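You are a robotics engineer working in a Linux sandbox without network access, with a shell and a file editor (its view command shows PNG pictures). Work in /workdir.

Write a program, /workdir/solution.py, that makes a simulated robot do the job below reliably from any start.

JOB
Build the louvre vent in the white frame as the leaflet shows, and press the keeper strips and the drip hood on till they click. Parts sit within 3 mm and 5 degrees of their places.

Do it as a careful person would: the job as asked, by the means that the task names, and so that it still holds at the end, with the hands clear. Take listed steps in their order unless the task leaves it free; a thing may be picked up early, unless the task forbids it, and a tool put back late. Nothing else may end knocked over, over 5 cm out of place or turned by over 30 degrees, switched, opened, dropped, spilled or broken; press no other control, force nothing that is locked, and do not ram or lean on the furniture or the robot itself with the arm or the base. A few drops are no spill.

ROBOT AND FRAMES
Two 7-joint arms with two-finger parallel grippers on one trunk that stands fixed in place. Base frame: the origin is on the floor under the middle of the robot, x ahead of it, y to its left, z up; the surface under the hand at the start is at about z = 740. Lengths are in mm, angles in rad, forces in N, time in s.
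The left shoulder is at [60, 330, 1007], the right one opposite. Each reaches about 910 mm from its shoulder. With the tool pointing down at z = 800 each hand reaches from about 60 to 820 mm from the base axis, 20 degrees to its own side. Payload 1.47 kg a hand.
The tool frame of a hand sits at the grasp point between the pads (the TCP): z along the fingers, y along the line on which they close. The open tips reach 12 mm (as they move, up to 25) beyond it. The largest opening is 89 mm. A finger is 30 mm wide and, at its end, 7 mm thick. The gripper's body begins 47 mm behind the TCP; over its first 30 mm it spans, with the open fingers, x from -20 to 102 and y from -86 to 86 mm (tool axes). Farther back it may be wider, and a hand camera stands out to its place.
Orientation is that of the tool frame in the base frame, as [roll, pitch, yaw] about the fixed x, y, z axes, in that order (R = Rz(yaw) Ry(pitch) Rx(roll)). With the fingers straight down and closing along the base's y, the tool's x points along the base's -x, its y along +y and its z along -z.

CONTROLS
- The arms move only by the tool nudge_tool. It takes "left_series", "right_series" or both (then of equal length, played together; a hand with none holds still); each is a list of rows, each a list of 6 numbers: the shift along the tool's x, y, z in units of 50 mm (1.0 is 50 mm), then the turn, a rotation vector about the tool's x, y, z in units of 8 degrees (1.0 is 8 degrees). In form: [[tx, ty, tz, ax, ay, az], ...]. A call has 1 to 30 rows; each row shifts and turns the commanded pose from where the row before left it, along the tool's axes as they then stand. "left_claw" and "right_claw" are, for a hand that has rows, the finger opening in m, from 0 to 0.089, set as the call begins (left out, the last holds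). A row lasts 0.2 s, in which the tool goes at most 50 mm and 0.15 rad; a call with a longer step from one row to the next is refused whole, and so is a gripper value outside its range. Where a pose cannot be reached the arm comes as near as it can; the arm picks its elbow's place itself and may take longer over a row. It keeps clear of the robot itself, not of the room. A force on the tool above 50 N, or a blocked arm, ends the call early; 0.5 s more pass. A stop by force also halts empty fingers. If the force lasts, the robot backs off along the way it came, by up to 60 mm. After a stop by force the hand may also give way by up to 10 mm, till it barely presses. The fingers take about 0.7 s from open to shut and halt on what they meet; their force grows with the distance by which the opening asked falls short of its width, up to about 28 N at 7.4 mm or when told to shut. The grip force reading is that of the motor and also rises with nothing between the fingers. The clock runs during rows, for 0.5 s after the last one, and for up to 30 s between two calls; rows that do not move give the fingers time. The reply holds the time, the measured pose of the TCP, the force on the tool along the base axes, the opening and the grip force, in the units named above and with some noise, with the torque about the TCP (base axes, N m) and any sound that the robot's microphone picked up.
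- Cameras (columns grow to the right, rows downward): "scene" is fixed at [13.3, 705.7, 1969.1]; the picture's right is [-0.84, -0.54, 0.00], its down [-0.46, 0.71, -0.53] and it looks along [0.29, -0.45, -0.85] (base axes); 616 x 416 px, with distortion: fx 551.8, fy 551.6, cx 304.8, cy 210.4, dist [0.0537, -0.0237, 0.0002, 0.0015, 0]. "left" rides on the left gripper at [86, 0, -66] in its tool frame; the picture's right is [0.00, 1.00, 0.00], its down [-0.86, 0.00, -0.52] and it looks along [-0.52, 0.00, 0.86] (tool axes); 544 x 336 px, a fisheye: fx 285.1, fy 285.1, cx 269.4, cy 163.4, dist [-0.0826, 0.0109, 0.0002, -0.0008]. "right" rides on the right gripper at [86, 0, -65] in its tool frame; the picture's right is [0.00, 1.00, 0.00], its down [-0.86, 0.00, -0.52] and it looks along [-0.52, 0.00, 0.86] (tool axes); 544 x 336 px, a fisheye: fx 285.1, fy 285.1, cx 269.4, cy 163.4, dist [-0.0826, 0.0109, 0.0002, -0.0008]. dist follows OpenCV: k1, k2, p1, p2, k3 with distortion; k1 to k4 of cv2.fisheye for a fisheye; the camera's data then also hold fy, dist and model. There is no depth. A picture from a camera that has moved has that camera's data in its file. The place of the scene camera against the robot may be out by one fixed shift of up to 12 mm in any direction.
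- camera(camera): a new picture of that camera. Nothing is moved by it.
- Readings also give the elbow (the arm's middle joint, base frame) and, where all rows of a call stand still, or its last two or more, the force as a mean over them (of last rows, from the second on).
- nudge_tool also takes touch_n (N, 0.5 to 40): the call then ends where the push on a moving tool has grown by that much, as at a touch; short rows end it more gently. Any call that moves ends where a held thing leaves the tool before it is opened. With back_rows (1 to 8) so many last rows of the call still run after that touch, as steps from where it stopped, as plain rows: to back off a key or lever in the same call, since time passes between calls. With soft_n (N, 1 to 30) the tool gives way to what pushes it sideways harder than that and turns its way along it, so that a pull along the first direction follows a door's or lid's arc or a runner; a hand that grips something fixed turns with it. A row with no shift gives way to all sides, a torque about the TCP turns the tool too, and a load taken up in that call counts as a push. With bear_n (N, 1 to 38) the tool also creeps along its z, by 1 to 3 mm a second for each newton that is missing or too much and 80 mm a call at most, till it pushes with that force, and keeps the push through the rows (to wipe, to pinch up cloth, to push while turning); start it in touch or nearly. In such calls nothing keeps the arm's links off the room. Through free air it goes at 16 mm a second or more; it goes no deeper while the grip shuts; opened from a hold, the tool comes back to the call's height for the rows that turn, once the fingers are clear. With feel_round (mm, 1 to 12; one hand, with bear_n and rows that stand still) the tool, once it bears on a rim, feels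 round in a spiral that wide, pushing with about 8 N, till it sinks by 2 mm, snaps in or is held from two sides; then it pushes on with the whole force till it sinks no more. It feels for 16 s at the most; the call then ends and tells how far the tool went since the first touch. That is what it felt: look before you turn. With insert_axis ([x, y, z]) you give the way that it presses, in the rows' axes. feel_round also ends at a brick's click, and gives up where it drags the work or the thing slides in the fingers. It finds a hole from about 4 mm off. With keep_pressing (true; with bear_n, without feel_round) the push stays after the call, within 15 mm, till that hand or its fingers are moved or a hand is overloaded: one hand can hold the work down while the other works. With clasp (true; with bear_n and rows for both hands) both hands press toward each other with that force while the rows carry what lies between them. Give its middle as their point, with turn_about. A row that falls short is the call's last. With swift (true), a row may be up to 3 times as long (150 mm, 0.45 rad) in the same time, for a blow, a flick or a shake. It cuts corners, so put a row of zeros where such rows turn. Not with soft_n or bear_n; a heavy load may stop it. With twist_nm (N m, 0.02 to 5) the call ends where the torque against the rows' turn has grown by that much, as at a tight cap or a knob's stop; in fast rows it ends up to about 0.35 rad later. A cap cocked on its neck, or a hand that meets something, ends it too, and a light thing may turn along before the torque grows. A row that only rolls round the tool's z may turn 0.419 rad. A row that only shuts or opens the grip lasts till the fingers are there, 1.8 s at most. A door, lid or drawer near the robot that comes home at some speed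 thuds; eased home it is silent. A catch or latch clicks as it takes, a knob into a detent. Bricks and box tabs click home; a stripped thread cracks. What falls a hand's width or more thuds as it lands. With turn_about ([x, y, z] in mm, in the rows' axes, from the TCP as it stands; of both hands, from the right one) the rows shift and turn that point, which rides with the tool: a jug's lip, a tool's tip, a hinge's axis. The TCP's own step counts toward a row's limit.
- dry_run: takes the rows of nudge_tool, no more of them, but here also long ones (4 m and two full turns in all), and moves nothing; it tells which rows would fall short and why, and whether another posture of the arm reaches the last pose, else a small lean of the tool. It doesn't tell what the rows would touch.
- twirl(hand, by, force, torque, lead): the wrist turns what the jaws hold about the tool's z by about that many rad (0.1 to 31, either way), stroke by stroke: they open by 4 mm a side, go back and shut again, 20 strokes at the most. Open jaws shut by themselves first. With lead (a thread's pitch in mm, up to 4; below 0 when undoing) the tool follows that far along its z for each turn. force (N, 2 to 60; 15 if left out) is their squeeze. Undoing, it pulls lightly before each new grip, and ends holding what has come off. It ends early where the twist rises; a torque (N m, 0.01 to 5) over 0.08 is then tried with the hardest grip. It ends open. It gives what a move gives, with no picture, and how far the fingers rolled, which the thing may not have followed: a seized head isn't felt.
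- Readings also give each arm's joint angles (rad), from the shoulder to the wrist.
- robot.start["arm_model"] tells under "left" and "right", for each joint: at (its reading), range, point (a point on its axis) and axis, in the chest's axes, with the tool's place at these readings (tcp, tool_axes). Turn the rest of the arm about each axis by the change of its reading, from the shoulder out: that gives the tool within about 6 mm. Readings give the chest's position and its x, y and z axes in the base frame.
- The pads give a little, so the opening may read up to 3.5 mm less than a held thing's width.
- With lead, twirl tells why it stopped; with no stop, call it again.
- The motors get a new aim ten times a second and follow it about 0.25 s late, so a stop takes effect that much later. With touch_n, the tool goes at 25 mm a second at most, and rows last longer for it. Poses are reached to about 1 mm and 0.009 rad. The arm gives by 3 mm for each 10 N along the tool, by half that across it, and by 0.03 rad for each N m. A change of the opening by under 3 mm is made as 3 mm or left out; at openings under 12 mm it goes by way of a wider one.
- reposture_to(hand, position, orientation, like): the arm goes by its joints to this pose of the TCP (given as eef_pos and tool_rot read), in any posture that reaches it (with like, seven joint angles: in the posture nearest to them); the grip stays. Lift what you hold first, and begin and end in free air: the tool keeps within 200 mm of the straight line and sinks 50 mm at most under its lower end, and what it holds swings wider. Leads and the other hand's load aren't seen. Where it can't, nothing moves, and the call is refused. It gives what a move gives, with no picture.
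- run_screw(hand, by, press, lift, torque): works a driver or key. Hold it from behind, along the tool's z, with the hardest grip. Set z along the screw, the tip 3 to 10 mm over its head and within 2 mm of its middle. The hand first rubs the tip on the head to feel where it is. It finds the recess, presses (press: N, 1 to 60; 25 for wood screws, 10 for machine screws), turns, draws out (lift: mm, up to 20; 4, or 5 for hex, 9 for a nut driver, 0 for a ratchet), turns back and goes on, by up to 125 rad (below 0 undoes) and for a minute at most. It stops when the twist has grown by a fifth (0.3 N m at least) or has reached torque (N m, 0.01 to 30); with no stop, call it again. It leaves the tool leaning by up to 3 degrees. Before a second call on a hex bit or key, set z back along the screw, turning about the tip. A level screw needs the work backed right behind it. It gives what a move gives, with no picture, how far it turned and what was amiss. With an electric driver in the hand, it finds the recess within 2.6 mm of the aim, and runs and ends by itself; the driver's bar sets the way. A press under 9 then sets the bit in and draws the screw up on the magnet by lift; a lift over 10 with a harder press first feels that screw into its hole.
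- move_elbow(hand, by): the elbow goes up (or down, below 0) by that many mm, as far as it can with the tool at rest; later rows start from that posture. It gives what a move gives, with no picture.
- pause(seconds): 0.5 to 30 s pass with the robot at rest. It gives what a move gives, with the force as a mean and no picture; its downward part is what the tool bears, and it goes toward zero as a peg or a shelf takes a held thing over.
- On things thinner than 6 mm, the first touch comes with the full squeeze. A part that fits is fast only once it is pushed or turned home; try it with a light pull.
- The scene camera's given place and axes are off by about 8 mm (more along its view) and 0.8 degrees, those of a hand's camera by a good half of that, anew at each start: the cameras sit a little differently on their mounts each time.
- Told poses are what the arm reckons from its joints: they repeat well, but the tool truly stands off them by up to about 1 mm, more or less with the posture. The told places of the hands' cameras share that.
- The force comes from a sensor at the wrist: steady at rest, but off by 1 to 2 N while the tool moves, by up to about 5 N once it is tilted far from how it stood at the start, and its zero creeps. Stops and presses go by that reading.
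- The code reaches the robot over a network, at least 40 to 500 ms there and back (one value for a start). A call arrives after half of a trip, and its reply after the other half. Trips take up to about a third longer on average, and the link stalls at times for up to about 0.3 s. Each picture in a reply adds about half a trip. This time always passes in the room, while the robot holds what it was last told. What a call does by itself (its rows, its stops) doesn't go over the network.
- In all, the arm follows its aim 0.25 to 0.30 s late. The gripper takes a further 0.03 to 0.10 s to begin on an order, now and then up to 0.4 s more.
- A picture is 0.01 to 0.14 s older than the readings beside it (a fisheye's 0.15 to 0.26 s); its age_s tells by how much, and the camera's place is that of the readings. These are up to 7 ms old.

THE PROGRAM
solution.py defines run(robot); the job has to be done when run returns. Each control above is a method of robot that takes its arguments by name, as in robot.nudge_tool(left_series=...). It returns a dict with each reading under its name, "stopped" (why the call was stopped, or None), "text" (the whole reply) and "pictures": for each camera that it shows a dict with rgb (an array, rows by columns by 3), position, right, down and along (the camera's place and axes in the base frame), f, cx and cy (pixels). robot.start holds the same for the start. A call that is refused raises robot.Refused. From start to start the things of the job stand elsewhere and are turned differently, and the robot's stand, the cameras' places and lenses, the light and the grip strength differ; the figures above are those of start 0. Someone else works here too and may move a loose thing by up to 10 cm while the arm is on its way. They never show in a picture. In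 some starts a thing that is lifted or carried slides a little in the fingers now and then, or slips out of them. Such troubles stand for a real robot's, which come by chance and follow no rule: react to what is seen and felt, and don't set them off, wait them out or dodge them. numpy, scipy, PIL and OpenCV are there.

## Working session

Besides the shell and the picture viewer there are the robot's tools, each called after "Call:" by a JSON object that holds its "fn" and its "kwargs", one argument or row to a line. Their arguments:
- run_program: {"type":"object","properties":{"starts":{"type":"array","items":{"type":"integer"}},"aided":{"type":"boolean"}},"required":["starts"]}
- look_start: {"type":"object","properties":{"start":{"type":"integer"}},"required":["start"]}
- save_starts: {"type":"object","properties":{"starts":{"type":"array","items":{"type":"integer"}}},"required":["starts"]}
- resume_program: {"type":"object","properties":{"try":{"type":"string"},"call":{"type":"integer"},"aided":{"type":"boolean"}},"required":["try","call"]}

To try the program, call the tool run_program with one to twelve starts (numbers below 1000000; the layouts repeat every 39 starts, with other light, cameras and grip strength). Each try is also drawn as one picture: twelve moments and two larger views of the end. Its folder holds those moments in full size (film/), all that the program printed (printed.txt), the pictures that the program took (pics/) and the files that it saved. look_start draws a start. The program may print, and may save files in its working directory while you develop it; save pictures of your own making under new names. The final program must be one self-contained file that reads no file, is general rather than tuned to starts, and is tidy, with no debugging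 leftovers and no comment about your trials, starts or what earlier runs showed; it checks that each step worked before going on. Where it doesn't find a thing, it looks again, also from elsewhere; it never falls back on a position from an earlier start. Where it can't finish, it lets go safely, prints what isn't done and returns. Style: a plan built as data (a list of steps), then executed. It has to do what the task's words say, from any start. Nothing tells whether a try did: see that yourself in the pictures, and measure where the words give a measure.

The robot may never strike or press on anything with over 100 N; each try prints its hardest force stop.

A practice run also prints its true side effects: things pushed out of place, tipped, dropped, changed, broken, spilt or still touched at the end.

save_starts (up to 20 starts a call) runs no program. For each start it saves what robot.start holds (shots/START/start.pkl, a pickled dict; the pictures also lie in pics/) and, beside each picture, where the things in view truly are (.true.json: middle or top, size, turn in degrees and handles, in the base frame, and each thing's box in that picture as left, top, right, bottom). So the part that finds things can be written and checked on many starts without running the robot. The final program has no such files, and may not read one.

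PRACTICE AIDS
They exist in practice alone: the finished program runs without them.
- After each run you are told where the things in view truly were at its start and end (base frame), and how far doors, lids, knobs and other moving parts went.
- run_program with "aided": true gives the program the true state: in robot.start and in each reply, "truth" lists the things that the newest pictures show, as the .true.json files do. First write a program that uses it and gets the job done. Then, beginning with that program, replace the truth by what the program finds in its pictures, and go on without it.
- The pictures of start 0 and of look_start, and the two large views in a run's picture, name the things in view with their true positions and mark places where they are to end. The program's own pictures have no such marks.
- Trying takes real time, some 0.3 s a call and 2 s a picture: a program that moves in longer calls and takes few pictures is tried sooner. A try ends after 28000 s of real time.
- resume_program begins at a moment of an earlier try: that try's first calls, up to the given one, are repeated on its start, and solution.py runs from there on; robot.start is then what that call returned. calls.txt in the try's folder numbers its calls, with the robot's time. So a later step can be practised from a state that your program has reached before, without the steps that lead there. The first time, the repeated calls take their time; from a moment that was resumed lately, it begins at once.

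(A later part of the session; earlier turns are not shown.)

View /workdir/runs/055_start243/film.png

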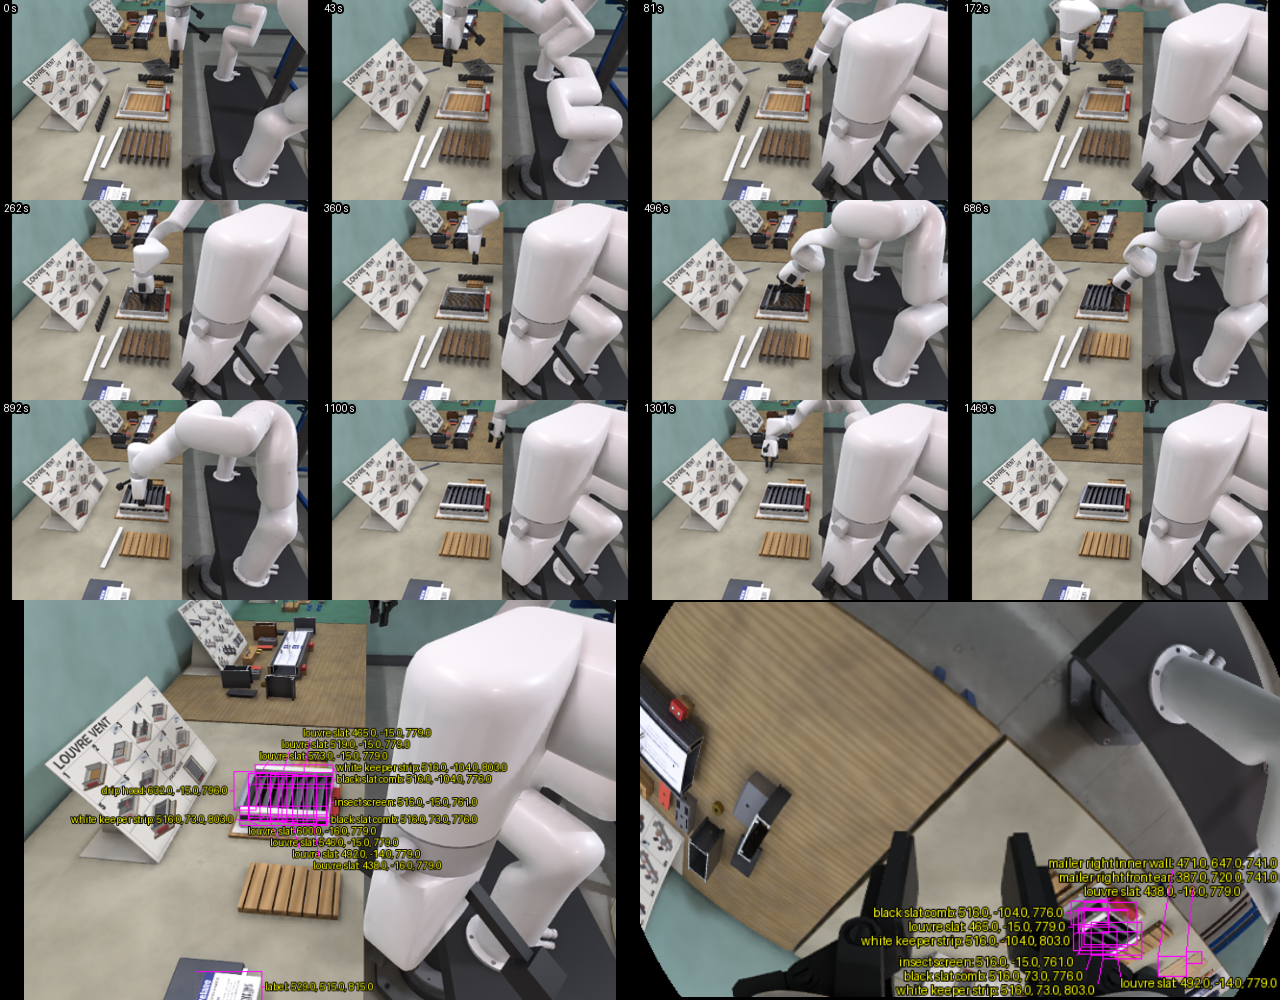

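Call:
{"fn": "run_program", "kwargs": {
  "starts": [252,253,254,255,256,257,258,259,260,261,262,263]
}}

```text
start 252: the program ran to its end; ended at 1068 s after 545 calls; force stops 0; side effects: none; picture: runs/056_start252/film.png
truly, at the start (base frame, mm): insect screen middle [480.0, -329.0, 748.0], turned -179.0 degrees; black slat comb middle [639.0, -242.0, 763.0], turned 172.0 degrees; black slat comb middle [760.0, -132.0, 763.0], turned 6.0 degrees; louvre slat middle [431.0, 305.0, 764.0], turned -90.0 degrees; louvre slat middle [461.0, 305.0, 764.0], turned -90.0 degrees; louvre slat middle [491.0, 305.0, 764.0], turned -90.0 degrees; louvre slat middle [521.0, 305.0, 764.0], turned -90.0 degrees; louvre slat middle [551.0, 305.0, 764.0], turned -90.0 degrees; louvre slat middle [581.0, 305.0, 764.0], turned -90.0 degrees; louvre slat middle [611.0, 305.0, 764.0], turned -90.0 degrees; white keeper strip middle [802.0, 321.0, 746.0], turned -102.0 degrees; white keeper strip middle [753.0, 145.0, 746.0], turned -12.0 degrees; drip hood middle [706.0, -262.0, 747.0], turned -86.0 degrees
truly, at the end (base frame, mm): insect screen middle [567.0, 36.0, 761.0], turned -90.0 degrees; black slat comb middle [566.0, 123.0, 776.0], turned -90.0 degrees; black slat comb middle [566.0, -54.0, 776.0], turned -90.0 degrees; louvre slat middle [569.0, 35.0, 779.0], turned 90.0 degrees; louvre slat middle [596.0, 34.0, 779.0], turned -90.0 degrees; louvre slat middle [650.0, 35.0, 779.0], turned -90.0 degrees; louvre slat middle [623.0, 34.0, 779.0], turned -90.0 degrees; louvre slat middle [515.0, 34.0, 779.0], turned -90.0 degrees; louvre slat middle [542.0, 34.0, 779.0], turned -90.0 degrees; louvre slat middle [488.0, 35.0, 779.0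], turned 90.0 degrees; white keeper strip middle [566.0, -54.0, 803.0], turned -90.0 degrees; white keeper strip middle [566.0, 123.0, 803.0], turned -90.0 degrees; drip hood middle [682.0, 35.0, 796.0], turned -90.0 degrees; label middle [579.0, 565.0, 815.0], turned -90.0 degrees; mailer right front ear middle [437.0, 770.0, 741.0], turned to -0.0 degrees (shut 90.0, open 0.0); mailer right inner wall middle [521.0, 697.0, 741.0], turned to 0.0 degrees (shut 90.0, open 0.0)
truly, parts that move: mailer right front ear turns from 90 (shut) to 0 (open) degrees: -0 at the start, -0 to -0 on the way, -0 at the end; mailer right inner wall turns from 90 (shut) to 0 (open) degrees: 0 at the start, 0 to 0 on the way, 0 at the end
The louvre vent is built.

start 253: the program ran to its end; ended at 948 s after 549 calls; force stops 0; side effects: none; picture: runs/056_start253/film.png
truly, at the start (base frame, mm): insect screen middle [552.0, -389.0, 748.0], turned -151.0 degrees; black slat comb middle [581.0, -126.0, 767.0], turned -90.0 degrees; black slat comb middle [581.0, -178.0, 767.0], turned -90.0 degrees; louvre slat middle [481.0, 305.0, 764.0], turned -90.0 degrees; louvre slat middle [511.0, 305.0, 764.0], turned -90.0 degrees; louvre slat middle [541.0, 305.0, 764.0], turned -90.0 degrees; louvre slat middle [571.0, 305.0, 764.0], turned -90.0 degrees; louvre slat middle [601.0, 305.0, 764.0], turned -90.0 degrees; louvre slat middle [631.0, 305.0, 764.0], turned -90.0 degrees; louvre slat middle [661.0, 305.0, 764.0], turned -90.0 degrees; white keeper strip middle [706.0, 287.0, 746.0], turned 0.0 degrees; white keeper strip middle [797.0, 307.0, 746.0], turned -180.0 degrees; drip hood middle [852.0, -291.0, 747.0], turned -157.0 degrees
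truly, at the end (base frame, mm): insect screen middle [616.0, 35.0, 761.0], turned -90.0 degrees; black slat comb middle [616.0, 123.0, 776.0], turned -90.0 degrees; black slat comb middle [616.0, -53.0, 776.0], turned -90.0 degrees; louvre slat middle [538.0, 35.0, 779.0], turned -90.0 degrees; louvre slat middle [592.0, 35.0, 779.0], turned -90.0 degrees; louvre slat middle [646.0, 35.0, 779.0], turned -90.0 degrees; louvre slat middle [673.0, 35.0, 779.0], turned 90.0 degrees; louvre slat middle [700.0, 35.0, 779.0], turned 90.0 degrees; louvre slat middle [619.0, 35.0, 779.0], turned 90.0 degrees; louvre slat middle [565.0, 34.0, 779.0], turned -90.0 degrees; white keeper strip middle [616.0, -53.0, 803.0], turned -90.0 degrees; white keeper strip middle [616.0, 123.0, 803.0], turned 90.0 degrees; drip hood middle [732.0, 35.0, 796.0], turned -90.0 degrees; label middle [629.0, 565.0, 815.0], turned -90.0 degrees; mailer right front ear middle [486.0, 770.0, 741.0], turned to -0.0 degrees (shut 90.0, open 0.0)
truly, parts that move: mailer right front ear turns from 90 (shut) to 0 (open) degrees: -0 at the start, -0 to -0 on the way, -0 at the end; mailer right inner wall turns from 90 (shut) to 0 (open) degrees: 0 at the start, 0 to 0 on the way, 0 at the end
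The louvre vent is built.

start 254: the program ran to its end; ended at 925 s after 512 calls; force stops 0; side effects: none; picture: runs/056_start254/film.png
truly, at the start (base frame, mm): insect screen middle [599.0, -404.0, 748.0], turned 96.0 degrees; black slat comb middle [531.0, -176.0, 767.0], turned -90.0 degrees; black slat comb middle [531.0, -228.0, 767.0], turned -90.0 degrees; louvre slat middle [431.0, 255.0, 764.0], turned -90.0 degrees; louvre slat middle [461.0, 255.0, 764.0], turned -90.0 degrees; louvre slat middle [491.0, 255.0, 764.0], turned -90.0 degrees; louvre slat middle [521.0, 255.0, 764.0], turned -90.0 degrees; louvre slat middle [551.0, 255.0, 764.0], turned -90.0 degrees; louvre slat middle [581.0, 255.0, 764.0], turned -90.0 degrees; louvre slat middle [611.0, 255.0, 764.0], turned -90.0 degrees; white keeper strip middle [663.0, 260.0, 746.0], turned 1.0 degrees; white keeper strip middle [717.0, 274.0, 746.0], turned -2.0 degrees; drip hood middle [839.0, -332.0, 747.0], turned 18.0 degrees
truly, at the end (base frame, mm): insect screen middle [567.0, -15.0, 761.0], turned -90.0 degrees; black slat comb middle [565.0, 74.0, 776.0], turned -90.0 degrees; black slat comb middle [566.0, -104.0, 776.0], turned -90.0 degrees; louvre slat middle [515.0, -15.0, 779.0], turned 90.0 degrees; louvre slat middle [569.0, -14.0, 779.0], turned -90.0 degrees; louvre slat middle [650.0, -15.0, 779.0], turned 90.0 degrees; louvre slat middle [596.0, -14.0, 779.0], turned -90.0 degrees; louvre slat middle [623.0, -15.0, 779.0], turned -90.0 degrees; louvre slat middle [488.0, -16.0, 779.0], turned 90.0 degrees; louvre slat middle [542.0, -15.0, 779.0], turned 90.0 degrees; white keeper strip middle [566.0, -104.0, 803.0], turned 90.0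 degrees; white keeper strip middle [565.0, 74.0, 803.0], turned 90.0 degrees; drip hood middle [682.0, -15.0, 796.0], turned -90.0 degrees; label middle [579.0, 515.0, 815.0], turned -90.0 degrees; mailer right front ear middle [437.0, 720.0, 741.0], turned to -0.0 degrees (shut 90.0, open 0.0); mailer right inner wall middle [521.0, 647.0, 741.0], turned to 0.0 degrees (shut 90.0, open 0.0)
truly, parts that move: mailer right front ear turns from 90 (shut) to 0 (open) degrees: -0 at the start, -0 to -0 on the way, -0 at the end; mailer right inner wall turns from 90 (shut) to 0 (open) degrees: 0 at the start, 0 to 0 on the way, 0 at the end
The louvre vent is built.

start 255: the program ran to its end; ended at 1194 s after 536 calls; force stops 0; side effects: none; picture: runs/056_start255/film.png
truly, at the start (base frame, mm): insect screen middle [479.0, -376.0, 748.0], turned -92.0 degrees; black slat comb middle [431.0, -126.0, 767.0], turned -90.0 degrees; black slat comb middle [431.0, -178.0, 767.0], turned -90.0 degrees; louvre slat middle [331.0, 305.0, 764.0], turned -90.0 degrees; louvre slat middle [361.0, 305.0, 764.0], turned -90.0 degrees; louvre slat middle [391.0, 305.0, 764.0], turned -90.0 degrees; louvre slat middle [421.0, 305.0, 764.0], turned -90.0 degrees; louvre slat middle [451.0, 305.0, 764.0], turned -90.0 degrees; louvre slat middle [481.0, 305.0, 764.0], turned -90.0 degrees; louvre slat middle [511.0, 305.0, 764.0], turned -90.0 degrees; white keeper strip middle [558.0, 332.0, 746.0], turned -179.0 degrees; white keeper strip middle [712.0, 367.0, 746.0], turned -114.0 degrees; drip hood middle [658.0, -301.0, 747.0], turned -70.0 degrees
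truly, at the end (base frame, mm): insect screen middle [467.0, 36.0, 761.0], turned -90.0 degrees; black slat comb middle [466.0, 123.0, 776.0], turned -90.0 degrees; black slat comb middle [466.0, -54.0, 776.0], turned -90.0 degrees; louvre slat middle [388.0, 35.0, 779.0], turned 90.0 degrees; louvre slat middle [469.0, 35.0, 779.0], turned 90.0 degrees; louvre slat middle [442.0, 35.0, 779.0], turned 90.0 degrees; louvre slat middle [550.0, 35.0, 779.0], turned 90.0 degrees; louvre slat middle [523.0, 34.0, 779.0], turned 90.0 degrees; louvre slat middle [415.0, 34.0, 779.0], turned -90.0 degrees; louvre slat middle [496.0, 35.0, 779.0], turned -90.0 degrees; white keeper strip middle [466.0, 123.0, 803.0], turned -90.0 degrees; white keeper strip middle [466.0, -54.0, 804.0], turned 90.0 degrees; drip hood middle [582.0, 35.0, 796.0], turned -90.0 degrees; label middle [479.0, 565.0, 815.0], turned -90.0 degrees; label feeder middle [517.0, 565.0, 777.0], turned -90.0 degrees; mailer right inner wall middle [421.0, 697.0, 741.0], turned to 0.0 degrees (shut 90.0, open 0.0)
truly, parts that move: mailer right inner wall turns from 90 (shut) to 0 (open) degrees: 0 at the start, 0 to 0 on the way, 0 at the end
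The louvre vent is built.

start 256: the program ran to its end; ended at 938 s after 524 calls; force stops 0; side effects: none; picture: runs/056_start256/film.png
truly, at the start (base frame, mm): insect screen middle [531.0, -286.0, 748.0], turned -119.0 degrees; black slat comb middle [531.0, -26.0, 767.0], turned -90.0 degrees; black slat comb middle [531.0, -78.0, 767.0], turned -90.0 degrees; louvre slat middle [431.0, 405.0, 764.0], turned -90.0 degrees; louvre slat middle [461.0, 405.0, 764.0], turned -90.0 degrees; louvre slat middle [491.0, 405.0, 764.0], turned -90.0 degrees; louvre slat middle [521.0, 405.0, 764.0], turned -90.0 degrees; louvre slat middle [551.0, 405.0, 764.0], turned -90.0 degrees; louvre slat middle [581.0, 405.0, 764.0], turned -90.0 degrees; louvre slat middle [611.0, 405.0, 764.0], turned -90.0 degrees; white keeper strip middle [386.0, 514.0, 746.0], turned -2.0 degrees; white keeper strip middle [722.0, 334.0, 746.0], turned -166.0 degrees; drip hood middle [756.0, 42.0, 747.0], turned 79.0 degrees; label middle [579.0, 665.0, 815.0], turned -90.0 degrees; label feeder middle [617.0, 665.0, 777.0], turned -90.0 degrees
truly, at the end (base frame, mm): insect screen middle [567.0, 135.0, 761.0], turned -90.0 degrees; black slat comb middle [567.0, 223.0, 776.0], turned -90.0 degrees; black slat comb middle [567.0, 47.0, 776.0], turned -90.0 degrees; louvre slat middle [516.0, 136.0, 779.0], turned -90.0 degrees; louvre slat middle [651.0, 135.0, 779.0], turned -90.0 degrees; louvre slat middle [570.0, 135.0, 779.0], turned -90.0 degrees; louvre slat middle [624.0, 134.0, 779.0], turned 90.0 degrees; louvre slat middle [597.0, 134.0, 779.0], turned 90.0 degrees; louvre slat middle [543.0, 135.0, 779.0], turned -90.0 degrees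; louvre slat middle [489.0, 135.0, 779.0], turned -90.0 degrees; white keeper strip middle [567.0, 47.0, 803.0], turned 90.0 degrees; white keeper strip middle [567.0, 223.0, 803.0], turned -90.0 degrees; drip hood middle [682.0, 135.0, 796.0], turned -90.0 degrees; label middle [579.0, 665.0, 815.0], turned -90.0 degrees
truly, parts that move: mailer right inner wall turns from 90 (shut) to 0 (open) degrees: 0 at the start, 0 to 0 on the way, 0 at the end; mailer right front ear turns from 90 (shut) to 0 (open) degrees: -0 at the start, -0 to -0 on the way, -0 at the end
The louvre vent is built.

start 257: the program ran to its end; ended at 961 s after 517 calls; force stops 1, the hardest at 50 N; side effects: none; picture: runs/056_start257/film.png
truly, at the start (base frame, mm): insect screen middle [510.0, -434.0, 748.0], turned -151.0 degrees; black slat comb middle [531.0, -176.0, 767.0], turned -90.0 degrees; black slat comb middle [656.0, -315.0, 763.0], turned -178.0 degrees; louvre slat middle [431.0, 255.0, 764.0], turned -90.0 degrees; louvre slat middle [461.0, 255.0, 764.0], turned -90.0 degrees; louvre slat middle [491.0, 255.0, 764.0], turned -90.0 degrees; louvre slat middle [521.0, 255.0, 764.0], turned -90.0 degrees; louvre slat middle [551.0, 255.0, 764.0], turned -90.0 degrees; louvre slat middle [581.0, 255.0, 764.0], turned -90.0 degrees; louvre slat middle [611.0, 255.0, 764.0], turned -90.0 degrees; white keeper strip middle [662.0, 292.0, 746.0], turned 2.0 degrees; white keeper strip middle [803.0, 295.0, 746.0], turned 75.0 degrees; drip hood middle [764.0, -332.0, 747.0], turned 29.0 degrees; label middle [579.0, 515.0, 815.0], turned -90.0 degrees; label feeder middle [617.0, 515.0, 777.0], turned -90.0 degrees
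truly, at the end (base frame, mm): insect screen middle [566.0, -15.0, 761.0], turned 90.0 degrees; black slat comb middle [566.0, -104.0, 776.0], turned -90.0 degrees; black slat comb middle [567.0, 73.0, 776.0], turned -90.0 degrees; louvre slat middle [543.0, -15.0, 779.0], turned 90.0 degrees; louvre slat middle [597.0, -15.0, 779.0], turned -90.0 degrees; louvre slat middle [651.0, -16.0, 779.0], turned 90.0 degrees; louvre slat middle [624.0, -15.0, 779.0], turned -90.0 degrees; louvre slat middle [570.0, -15.0, 779.0], turned -90.0 degrees; louvre slat middle [516.0, -15.0, 779.0], turned -90.0 degrees; louvre slat middle [489.0, -15.0, 779.0], turned 90.0 degrees; white keeper strip middle [567.0, 73.0, 803.0], turned 90.0 degrees; white keeper strip middle [566.0, -104.0, 803.0], turned 90.0 degrees; drip hood middle [682.0, -15.0, 796.0], turned -90.0 degrees; label middle [579.0, 515.0, 815.0], turned -90.0 degrees; mailer right front ear middle [437.0, 720.0, 741.0], turned to -0.0 degrees (shut 90.0, open 0.0); mailer right inner wall middle [521.0, 647.0, 741.0], turned to 0.0 degrees (shut 90.0, open 0.0)
truly, parts that move: mailer right front ear turns from 90 (shut) to 0 (open) degrees: -0 at the start, -0 to -0 on the way, -0 at the end; mailer right inner wall turns from 90 (shut) to 0 (open) degrees: 0 at the start, 0 to 0 on the way, 0 at the end; mailer right wall top turns from 90 (shut) to 0 (open) degrees: 0 at the start, 0 to 0 on the way, 0 at the end
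The louvre vent is built.

start 258: the program ran to its end; ended at 1305 s after 727 calls; force stops 0; side effects: none; picture: runs/056_start258/film.png
truly, at the start (base frame, mm): insect screen middle [416.0, -359.0, 748.0], turned -58.0 degrees; black slat comb middle [426.0, -102.0, 763.0], turned -88.0 degrees; black slat comb middle [431.0, -178.0, 767.0], turned -90.0 degrees; louvre slat middle [331.0, 305.0, 764.0], turned -90.0 degrees; louvre slat middle [361.0, 305.0, 764.0], turned -90.0 degrees; louvre slat middle [391.0, 305.0, 764.0], turned -90.0 degrees; louvre slat middle [421.0, 305.0, 764.0], turned -90.0 degrees; louvre slat middle [451.0, 305.0, 764.0], turned -90.0 degrees; louvre slat middle [481.0, 305.0, 764.0], turned -90.0 degrees; louvre slat middle [511.0, 305.0, 764.0], turned -90.0 degrees; white keeper strip middle [636.0, 392.0, 746.0], turned 56.0 degrees; white keeper strip middle [644.0, 181.0, 746.0], turned -6.0 degrees; drip hood middle [699.0, -240.0, 747.0], turned 7.0 degrees; label middle [479.0, 565.0, 815.0], turned -90.0 degrees
truly, at the end (base frame, mm): insect screen middle [466.0, 35.0, 761.0], turned 90.0 degrees; black slat comb middle [467.0, 123.0, 776.0], turned -90.0 degrees; black slat comb middle [466.0, -54.0, 776.0], turned -90.0 degrees; louvre slat middle [497.0, 35.0, 779.0], turned -90.0 degrees; louvre slat middle [551.0, 34.0, 779.0], turned -90.0 degrees; louvre slat middle [524.0, 34.0, 779.0], turned 90.0 degrees; louvre slat middle [470.0, 35.0, 779.0], turned 90.0 degrees; louvre slat middle [416.0, 35.0, 779.0], turned 90.0 degrees; louvre slat middle [443.0, 34.0, 779.0], turned -90.0 degrees; louvre slat middle [389.0, 36.0, 779.0], turned -90.0 degrees; white keeper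 strip middle [466.0, -54.0, 803.0], turned 90.0 degrees; white keeper strip middle [467.0, 123.0, 803.0], turned 90.0 degrees; drip hood middle [582.0, 35.0, 796.0], turned -90.0 degrees; label middle [479.0, 565.0, 815.0], turned -90.0 degrees; label feeder middle [517.0, 565.0, 777.0], turned -90.0 degrees; mailer right inner wall middle [421.0, 697.0, 741.0], turned to 0.0 degrees (shut 90.0, open 0.0)
truly, parts that move: mailer right inner wall turns from 90 (shut) to 0 (open) degrees: 0 at the start, 0 to 0 on the way, 0 at the end; mailer right front ear turns from 90 (shut) to 0 (open) degrees: -0 at the start, -0 to -0 on the way, -0 at the end; mailer right outer wall turns from 90 (shut) to 0 (open) degrees: 0 at the start, 0 to 0 on the way, 0 at the end
The louvre vent is built.

start 259: the program ran to its end; ended at 1071 s after 541 calls; force stops 0; side effects: none; picture: runs/056_start259/film.png
truly, at the start (base frame, mm): insect screen middle [443.0, -438.0, 748.0], turned 161.0 degrees; black slat comb middle [481.0, -176.0, 767.0], turned -90.0 degrees; black slat comb middle [481.0, -228.0, 767.0], turned -90.0 degrees; louvre slat middle [381.0, 255.0, 764.0], turned -90.0 degrees; louvre slat middle [411.0, 255.0, 764.0], turned -90.0 degrees; louvre slat middle [441.0, 255.0, 764.0], turned -90.0 degrees; louvre slat middle [471.0, 255.0, 764.0], turned -90.0 degrees; louvre slat middle [501.0, 255.0, 764.0], turned -90.0 degrees; louvre slat middle [531.0, 255.0, 764.0], turned -90.0 degrees; louvre slat middle [561.0, 255.0, 764.0], turned -90.0 degrees; white keeper strip middle [612.0, 266.0, 746.0], turned -4.0 degrees; white keeper strip middle [704.0, 24.0, 746.0], turned 176.0 degrees; drip hood middle [642.0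, -253.0, 747.0], turned -109.0 degrees
truly, at the end (base frame, mm): insect screen middle [517.0, -14.0, 761.0], turned 90.0 degrees; black slat comb middle [516.0, 73.0, 776.0], turned -90.0 degrees; black slat comb middle [516.0, -104.0, 776.0], turned -90.0 degrees; louvre slat middle [573.0, -14.0, 779.0], turned 90.0 degrees; louvre slat middle [546.0, -16.0, 779.0], turned -90.0 degrees; louvre slat middle [519.0, -15.0, 779.0], turned 90.0 degrees; louvre slat middle [600.0, -15.0, 779.0], turned -90.0 degrees; louvre slat middle [465.0, -16.0, 779.0], turned 90.0 degrees; louvre slat middle [492.0, -14.0, 779.0], turned -90.0 degrees; louvre slat middle [438.0, -16.0, 779.0], turned -90.0 degrees; white keeper strip middle [516.0, 73.0, 803.0], turned 90.0 degrees; white keeper strip middle [516.0, -104.0, 803.0], turned -90.0 degrees; drip hood middle [632.0, -15.0, 796.0], turned -90.0 degrees; label middle [529.0, 515.0, 815.0], turned -90.0 degrees; mailer right front ear middle [387.0, 720.0, 741.0], turned to -0.0 degrees (shut 90.0, open 0.0); mailer right inner wall middle [471.0, 647.0, 741.0], turned to 0.0 degrees (shut 90.0, open 0.0)
truly, parts that move: mailer right front ear turns from 90 (shut) to 0 (open) degrees: -0 at the start, -0 to -0 on the way, -0 at the end; mailer right inner wall turns from 90 (shut) to 0 (open) degrees: 0 at the start, 0 to 0 on the way, 0 at the end
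The louvre vent is built.

start 260: the program ran to its end; ended at 953 s after 514 calls; force stops 0; side effects: none; picture: runs/056_start260/film.png
truly, at the start (base frame, mm): insect screen middle [450.0, -464.0, 748.0], turned 118.0 degrees; black slat comb middle [641.0, -220.0, 763.0], turned 0.0 degrees; black slat comb middle [431.0, -278.0, 767.0], turned -90.0 degrees; louvre slat middle [331.0, 205.0, 764.0], turned -90.0 degrees; louvre slat middle [361.0, 205.0, 764.0], turned -90.0 degrees; louvre slat middle [391.0, 205.0, 764.0], turned -90.0 degrees; louvre slat middle [421.0, 205.0, 764.0], turned -90.0 degrees; louvre slat middle [451.0, 205.0, 764.0], turned -90.0 degrees; louvre slat middle [481.0, 205.0, 764.0], turned -90.0 degrees; louvre slat middle [511.0, 205.0, 764.0], turned -90.0 degrees; white keeper strip middle [562.0, 199.0, 746.0], turned -8.0 degrees; white keeper strip middle [650.0, 93.0, 746.0], turned 175.0 degrees; drip hood middle [724.0, -384.0, 747.0], turned -14.0 degrees; label middle [479.0, 465.0, 815.0], turned -90.0 degrees; label feeder middle [517.0, 465.0, 777.0], turned -90.0 degrees; leaflet middle [804.0, -49.0, 873.0], turned -88.0 degrees
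truly, at the end (base frame, mm): insect screen middle [467.0, -65.0, 761.0], turned -90.0 degrees; black slat comb middle [466.0, 24.0, 776.0], turned -90.0 degrees; black slat comb middle [466.0, -153.0, 776.0], turned -90.0 degrees; louvre slat middle [415.0, -66.0, 779.0], turned 90.0 degrees; louvre slat middle [469.0, -65.0, 779.0], turned 90.0 degrees; louvre slat middle [550.0, -65.0, 779.0], turned -90.0 degrees; louvre slat middle [496.0, -65.0, 779.0], turned -90.0 degrees; louvre slat middle [523.0, -66.0, 779.0], turned 90.0 degrees; louvre slat middle [442.0, -66.0, 779.0], turned -90.0 degrees; louvre slat middle [388.0, -64.0, 779.0], turned 90.0 degrees; white keeper strip middle [466.0, 24.0, 803.0], turned -90.0 degrees; white keeper strip middle [466.0, -153.0, 803.0], turned 90.0 degrees; drip hood middle [582.0, -65.0, 796.0], turned -90.0 degrees; label middle [479.0, 465.0, 815.0], turned -90.0 degrees; mailer right front ear middle [337.0, 670.0, 741.0], turned to -0.0 degrees (shut 90.0, open 0.0); mailer right inner wall middle [421.0, 597.0, 741.0], turned to 0.0 degrees (shut 90.0, open 0.0)
truly, parts that move: mailer right front ear turns from 90 (shut) to 0 (open) degrees: -0 at the start, -0 to -0 on the way, -0 at the end; mailer right inner wall turns from 90 (shut) to 0 (open) degrees: 0 at the start, 0 to 0 on the way, 0 at the end
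The louvre vent is built.

start 261: the program ran to its end; ended at 1182 s after 612 calls; force stops 1, the hardest at 57 N; side effects: none; picture: runs/056_start261/film.png
truly, at the start (base frame, mm): insect screen middle [514.0, -388.0, 748.0], turned 125.0 degrees; black slat comb middle [531.0, -126.0, 767.0], turned -90.0 degrees; black slat comb middle [531.0, -178.0, 767.0], turned -90.0 degrees; louvre slat middle [431.0, 305.0, 764.0], turned -90.0 degrees; louvre slat middle [461.0, 305.0, 764.0], turned -90.0 degrees; louvre slat middle [491.0, 305.0, 764.0], turned -90.0 degrees; louvre slat middle [521.0, 305.0, 764.0], turned -90.0 degrees; louvre slat middle [551.0, 305.0, 764.0], turned -90.0 degrees; louvre slat middle [581.0, 305.0, 764.0], turned -90.0 degrees; louvre slat middle [611.0, 305.0, 764.0], turned -90.0 degrees; white keeper strip middle [665.0, 322.0, 746.0], turned -3.0 degrees; white keeper strip middle [818.0, 394.0, 746.0], turned -13.0 degrees; drip hood middle [782.0, -321.0, 747.0], turned -13.0 degrees; label middle [579.0, 565.0, 815.0], turned -90.0 degrees; label feeder middle [617.0, 565.0, 777.0], turned -90.0 degrees
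truly, at the end (base frame, mm): insect screen middle [567.0, 35.0, 761.0], turned -90.0 degrees; black slat comb middle [567.0, 123.0, 776.0], turned -90.0 degrees; black slat comb middle [567.0, -54.0, 776.0], turned -90.0 degrees; louvre slat middle [543.0, 35.0, 779.0], turned 90.0 degrees; louvre slat middle [651.0, 36.0, 779.0], turned -90.0 degrees; louvre slat middle [624.0, 35.0, 779.0], turned -90.0 degrees; louvre slat middle [516.0, 35.0, 779.0], turned 90.0 degrees; louvre slat middle [570.0, 34.0, 779.0], turned 90.0 degrees; louvre slat middle [597.0, 34.0, 779.0], turned 90.0 degrees; louvre slat middle [489.0, 35.0, 779.0], turned 90.0 degrees; white keeper strip middle [567.0, 123.0, 803.0], turned -90.0 degrees; white keeper strip middle [567.0, -54.0, 803.0], turned -90.0 degrees; drip hood middle [682.0, 35.0, 796.0], turned -90.0 degrees; label middle [579.0, 565.0, 815.0], turned -90.0 degrees; mailer right front ear middle [437.0, 770.0, 741.0], turned to -0.0 degrees (shut 90.0, open 0.0); mailer right inner wall middle [521.0, 697.0, 741.0], turned to 0.0 degrees (shut 90.0, open 0.0)
truly, parts that move: mailer right front ear turns from 90 (shut) to 0 (open) degrees: -0 at the start, -0 to -0 on the way, -0 at the end; mailer right inner wall turns from 90 (shut) to 0 (open) degrees: 0 at the start, 0 to 0 on the way, 0 at the end; mailer right lid wing turns from 90 (shut) to 0 (open) degrees: 0 at the start, 0 to 0 on the way, 0 at the end
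The louvre vent is built.

start 262: the program ran to its end; ended at 886 s after 520 calls; force stops 0; side effects: none; picture: runs/056_start262/film.png
truly, at the start (base frame, mm): insect screen middle [530.0, -371.0, 748.0], turned 16.0 degrees; black slat comb middle [481.0, -126.0, 767.0], turned -90.0 degrees; black slat comb middle [362.0, 71.0, 763.0], turned 174.0 degrees; louvre slat middle [381.0, 305.0, 764.0], turned -90.0 degrees; louvre slat middle [411.0, 305.0, 764.0], turned -90.0 degrees; louvre slat middle [441.0, 305.0, 764.0], turned -90.0 degrees; louvre slat middle [471.0, 305.0, 764.0], turned -90.0 degrees; louvre slat middle [501.0, 305.0, 764.0], turned -90.0 degrees; louvre slat middle [531.0, 305.0, 764.0], turned -90.0 degrees; louvre slat middle [561.0, 305.0, 764.0], turned -90.0 degrees; white keeper strip middle [627.0, 328.0, 746.0], turned 4.0 degrees; white keeper strip middle [702.0, 312.0, 746.0], turned -7.0 degrees; drip hood middle [709.0, -240.0, 747.0], turned -126.0 degrees
truly, at the end (base frame, mm): insect screen middle [515.0, 35.0, 761.0], turned -90.0 degrees; black slat comb middle [516.0, -54.0, 776.0], turned -90.0 degrees; black slat comb middle [516.0, 123.0, 776.0], turned -90.0 degrees; louvre slat middle [492.0, 35.0, 779.0], turned 90.0 degrees; louvre slat middle [600.0, 34.0, 779.0], turned 90.0 degrees; louvre slat middle [573.0, 35.0, 779.0], turned 90.0 degrees; louvre slat middle [546.0, 35.0, 779.0], turned -90.0 degrees; louvre slat middle [519.0, 35.0, 779.0], turned -90.0 degrees; louvre slat middle [465.0, 35.0, 779.0], turned -90.0 degrees; louvre slat middle [438.0, 35.0, 779.0], turned -90.0 degrees; white keeper strip middle [516.0, 123.0, 803.0], turned -90.0 degrees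; white keeper strip middle [516.0, -54.0, 803.0], turned -90.0 degrees; drip hood middle [632.0, 35.0, 796.0], turned -90.0 degrees; label middle [529.0, 565.0, 815.0], turned -90.0 degrees; mailer right inner wall middle [471.0, 697.0, 741.0], turned to 0.0 degrees (shut 90.0, open 0.0); label feeder middle [567.0, 565.0, 777.0], turned -90.0 degrees
truly, parts that move: mailer right inner wall turns from 90 (shut) to 0 (open) degrees: 0 at the start, 0 to 0 on the way, 0 at the end
The louvre vent is built.

start 263: the program ran to its end; ended at 1078 s after 610 calls; force stops 0; side effects: none; picture: runs/056_start263/film.png
truly, at the start (base frame, mm): insect screen middle [724.0, -432.0, 748.0], turned -72.0 degrees; black slat comb middle [400.0, -44.0, 763.0], turned 168.0 degrees; black slat comb middle [460.0, -314.0, 763.0], turned 26.0 degrees; louvre slat middle [431.0, 205.0, 764.0], turned -90.0 degrees; louvre slat middle [461.0, 205.0, 764.0], turned -90.0 degrees; louvre slat middle [491.0, 205.0, 764.0], turned -90.0 degrees; louvre slat middle [521.0, 205.0, 764.0], turned -90.0 degrees; louvre slat middle [551.0, 205.0, 764.0], turned -90.0 degrees; louvre slat middle [581.0, 205.0, 764.0], turned -90.0 degrees; louvre slat middle [611.0, 205.0, 764.0], turned -90.0 degrees; white keeper strip middle [697.0, 227.0, 746.0], turned 18.0 degrees; white keeper strip middle [732.0, -10.0, 746.0], turned 178.0 degrees; drip hood middle [704.0, -227.0, 747.0], turned 60.0 degrees; label middle [579.0, 465.0, 815.0], turned -90.0 degrees; label feeder middle [617.0, 465.0, 777.0], turned -90.0 degrees
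truly, at the end (base frame, mm): insect screen middle [567.0, -65.0, 761.0], turned -90.0 degrees; black slat comb middle [567.0, -154.0, 776.0], turned -90.0 degrees; black slat comb middle [565.0, 23.0, 776.0], turned -90.0 degrees; louvre slat middle [515.0, -65.0, 779.0], turned -90.0 degrees; louvre slat middle [542.0, -66.0, 779.0], turned 90.0 degrees; louvre slat middle [596.0, -66.0, 779.0], turned -90.0 degrees; louvre slat middle [623.0, -66.0, 779.0], turned 90.0 degrees; louvre slat middle [650.0, -66.0, 779.0], turned 90.0 degrees; louvre slat middle [569.0, -66.0, 779.0], turned 90.0 degrees; louvre slat middle [488.0, -66.0, 779.0], turned -90.0 degrees; white keeper strip middle [565.0, 23.0, 803.0], turned 90.0 degrees; white keeper strip middle [567.0, -154.0, 803.0], turned -90.0 degrees; drip hood middle [682.0, -65.0, 796.0], turned -90.0 degrees; mailer right front ear middle [437.0, 670.0, 741.0], turned to -0.0 degrees (shut 90.0, open 0.0); label middle [579.0, 465.0, 815.0], turned -90.0 degrees; mailer right inner wall middle [521.0, 597.0, 741.0], turned to 0.0 degrees (shut 90.0, open 0.0)
truly, parts that move: mailer right front ear turns from 90 (shut) to 0 (open) degrees: -0 at the start, -0 to -0 on the way, -0 at the end; mailer right inner wall turns from 90 (shut) to 0 (open) degrees: 0 at the start, 0 to 0 on the way, 0 at the end; mailer right wall top turns from 90 (shut) to 0 (open) degrees: 0 at the start, 0 to 0 on the way, 0 at the end
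The louvre vent is built.
```

```bash
cd /workdir && for s in 257 261 255; do echo == $s; awk '{ $1="";$2="";$3=""; print }' runs/056_start$s/calls.txt | sort | uniq -c; grep -n -i -E "stop|force|click" runs/056_start$s/calls.txt | head; ls runs/056_start$s/pics | wc -l; done; cat dev/dbg.py
```

```text
== 257
     45    camera
    295    nudge_tool
     76    pause
    101    reposture_to
96
== 261
     65    camera
    322    nudge_tool
     96    pause
    129    reposture_to
136
== 255
     50    camera
    296    nudge_tool
     81    pause
    109    reposture_to
106


# ---- debugging suffix
import pickle, time, traceback
np.set_printoptions(precision=2, suppress=True, linewidth=200)
LOG = open('log.txt', 'w', buffering=1); REC = []; CTX = {'tag': '', 'n': 0, 'b': None}
def log(*a): print('%3d' % CTX['n'], *a, file=LOG)
def wrap(owner, name, after=None, before=None):
    raw = owner.__dict__[name] if isinstance(owner, type) else owner[name]
    static = isinstance(raw, staticmethod); f = raw.__func__ if static else raw
    def g(*a, **k):
        old = CTX['tag']; CTX['tag'] = name if name not in ('call', 'shoot', 'feel', 'move', 'swing_to') else old
        if before: before(*a, **k)
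        t = time.process_time()
        try: r = f(*a, **k)
        except Trouble as e:
            if not getattr(e, 'seen', 0): log('   TROUBLE in', name, e); e.seen = 1
            raise
        finally: CTX['tag'] = old
        CTX['dt'] = time.process_time() - t
        if after: after(r, *a, **k)
        return r
    if isinstance(owner, type): setattr(owner, name, staticmethod(g) if static else g)
    else: owner[name] = g
def P(p): return '(%.1f %.1f %.1f|%.1f)' % (*p[:3, 3], heading(p))
def _call(r, h, control, **k):
    CTX['n'] += 1
    if h.reading('grip_force') > 10: CTX['gap'] = h.gap
    for l in h.readings['text'].split('\n'):
        if 'heard' in l: log('   ', l, 'F', h.reading('ft_force'))
    if r and "row's line" not in r: log('    STOP', r)
wrap(Hand, 'call', _call)
def _shoot(s, h):
    CTX['n'] += 1; b = CTX['b']
    REC.append(dict(joints=h.joints, leverage=s.leverage, side=h.side, tool=s.tool, gap=h.gap, mount=h.mount, cal=h.calibrated, tag=CTX['tag'], n=CTX['n'],
                    pic=dict(rgb=s.rgb.astype(np.uint8), f=s.focal[0], fy=s.focal[1], cx=s.centre[0], cy=s.centre[1], dist=list(s.lens[3::-1])),
                    load=h.load and (h.load.kind.name, h.load.pose), fixed=[(t.kind.name, t.pose) for t in b.fixed], loose=[(t.kind.name, t.pose) for t in b.loose], focus=CTX.get('focus')))
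wrap(Hand, 'shoot', _shoot)
_fit = fit_edges
def fit_edges(*a, **k):
    r = _fit(*a, **k); CTX['fits'] = (CTX.get('fits', []) + [r])[-16:]; return r
def focus(part): CTX['focus'] = (part.kind.name, part.pose)
wrap(Builder, '__init__', lambda r, b, robot: CTX.update(b=b))
wrap(globals(), 'calibrate', lambda r, *a: log('calibrate', r is not None and P(r), 'sup', np.array([f.support for f in CTX['fits'][-7:]]), *[h.offsets for h in a[0]], '%.0fs' % CTX['dt']))
wrap(globals(), 'search', lambda r, kind, n, shots, *a: log('search', kind.name, len(shots), '%.1fs' % CTX['dt'], ' '.join('%.2f%s' % (t.merit, P(t.pose)) for t in r[:n + 1])))
wrap(Builder, 'attempt', None, lambda b, step: log('==', step.task, 't', b.hands[0].readings['time_s']))
def G(g):
    z = g.tool[:3, 2]; return 'grasp(%.0f %.0f %.0f|lean %.0f %.0f|yaw %.0f)' % (*g.tool[:3, 3], math.degrees(math.asin(-z[0])), math.degrees(math.asin(-z[1])), heading(g.tool))
wrap(Builder, 'plan_carry', lambda c, b, part, step: log(' plan', P(part.pose), None) if c is None else log(' plan', P(part.pose), c.hand.side, G(c.grasp), 'w%.0f' % c.grasp.width, 'HANDOVER ' + G(c.onward.grasp) if c.onward else ' > '.join(map(P, c.track)) if c.track else 'lean %.0f' % math.degrees(math.acos(min(1, c.variant[2, 2]))), '%.1fs' % CTX['dt']))
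wrap(Builder, 'look_over', None, lambda b, part, c: focus(part))
wrap(Bench, 'confirm', lambda r, b, part, s: log(' confirm', part.kind.name, r, difference(CTX['was'], part.pose)[[0, 1, 2, 5]], 'sup', np.array([f.support for f in CTX['fits'][-14::2]]), '%.2f' % CTX['fits'][-1].support, CTX['fits'][-1].count), lambda b, part, s: CTX.update(was=part.pose))
wrap(Builder, 'pick_up', lambda r, b, part, h, g: log(' picked gap', h.gap, 'grip', h.reading('grip_force')))
wrap(Builder, 'measure', lambda r, h: log(' measure load', difference(inv(CTX['b'].in_hand[2].tool), h.load.pose), 'sup', np.array([f.support for f in CTX['fits'][-3:]]), 'gap', h.gap))
def _feel(r, h):
    CTX['feels'] = (CTX.get('feels', []) + [r])[-8:]
    if CTX['tag'] == 'lead_in':
        if CTX.get('free') is None: CTX['free'] = r; return
        ax = CTX['way'][0][:3, :3]; d = (r - CTX['free']) @ ax
        log('   at', difference(CTX['way'][-1], h.pose @ h.load.pose)[:3], 'F', d[0], 'M', d[1].round())
wrap(Hand, 'feel', _feel)
wrap(Builder, 'lead_in', lambda r, b, h, way, step: log(' lead_in ->', r, difference(way[-1], h.pose @ h.load.pose)[:3], 'F', h.reading('ft_force')), lambda b, h, way, step: CTX.update(free=None, way=way))
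wrap(Builder, 'descend')
_move = Hand.move
def move(h, *a, **k):
    r = _move(h, *a, **k)
    if CTX['tag'] == 'bear': CTX['bear'].append(h.reading('ft_force').round().astype(int).tolist())
    return r
Hand.move = move
wrap(Hand, 'bear', lambda r, h, p, f: log('   bear', p, len(CTX['bear']), CTX['bear'][-4:]), lambda *a: CTX.update(bear=[]))
wrap(Builder, 'slide', lambda r, b, part, h, g, t: log(' slid to', P(part.pose), 'gap', CTX.get('gap')))
wrap(globals(), 'table_edge', lambda r, shots, f: log('edge', difference(f, r)[0]))
wrap(Builder, 'stroke', lambda r, b, part, s, e, f=0: log('  stroke', f, 'N short %.1f' % r, difference(part.pose, e)[:3]))
for _n in ('set_down', 'let_go', 'build_in', 'approach', 'close_on'): wrap(Builder, _n)
def T(part): return '%s %s tilt %.0f pitch %.0f' % (part.kind.name, part.middle().round(1), math.degrees(math.acos(np.clip(part.pose[2, 2], -1, 1))), math.degrees(math.asin(part.pose[2, 0])))
def truths(b, part):
    nm = {'screen': 'insect screen', 'comb': 'black slat comb', 'slat': 'louvre slat', 'keeper strip': 'white keeper strip', 'drip hood': 'drip hood'}[part.kind.name]
    u = sorted([u for u in b.hands[0].readings.get('truth') or [] if u['name'] == nm], key=lambda u: norm(part.middle() - u['centre']))
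    return ' true %s tilt %s' % (u[0]['centre'], u[0].get('tilt')) if u else ''
wrap(Bench, 'find_again', lambda r, b, part: log(' find_again', r, T(part), 'astray', part.astray, 'merit %.2f' % part.merit, truths(b, part)), lambda b, part: focus(part))
wrap(Hunt, 'finds', lambda r, h, *a: log('  hunt %.0fs' % CTX['dt'], [round(t.merit) for t in r[:6]]))
wrap(Builder, 'sight_load', lambda r, b, g, t, take: log(' sight_load', difference(g.pose @ g.load.pose, r), 'sup', np.array([f.support for f in CTX['fits'][-2:]]), truths(b, Thing(g.load.kind, r)), T(Thing(g.load.kind, r))), lambda b, g, t, take: focus(Thing(g.load.kind, g.pose @ g.load.pose)))
wrap(Builder, 'hand_over', lambda r, b, m, t, take: log(' handed over gap', t.gap, 'load', difference(inv(take.tool), t.load.pose)))
wrap(Builder, 'release', None, lambda b, h, g: CTX['tag'] == 'release' and all(x.load for x in b.hands) and log('   both hold: F', *[x.reading('ft_force') for x in b.hands], 'M', *[x.reading('torque') for x in b.hands], 'gaps', *[x.gap for x in b.hands]))
_routes = Bench.routes
def routes(self, hand, end):
    for i, r in enumerate(_routes(self, hand, end)):
        CTX['detour'] = i; CTX['tries'] = CTX.get('tries', 0) + 1
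        yield r
Bench.routes = routes
wrap(Bench, 'swing_to', lambda r, b, h, p, o=None: CTX['tries'] > 2 and log('    route', CTX['tries'], 'detour', CTX['detour'], h.joints), lambda b, h, p, o=None: CTX.update(tries=0))
_swing = Hand.swing
def swing(self, joints):
    try: _swing(self, joints)
    except self.robot.Refused as e: log('    REFUSED', self.side, self.joints, '->', joints, e); raise
    if abs(self.joints - joints).max() > 0.1: log('    other posture', joints, self.joints)
Hand.swing = swing
_run = run
def run(robot):
    t = time.time()
    try: _run(robot)
    except Exception: traceback.print_exc(file=LOG); raise
    finally:
        log('end: cpu %.0f wall %.0f' % (time.process_time(), time.time() - t)); pickle.dump(REC, open('rec.pkl', 'wb'))
```

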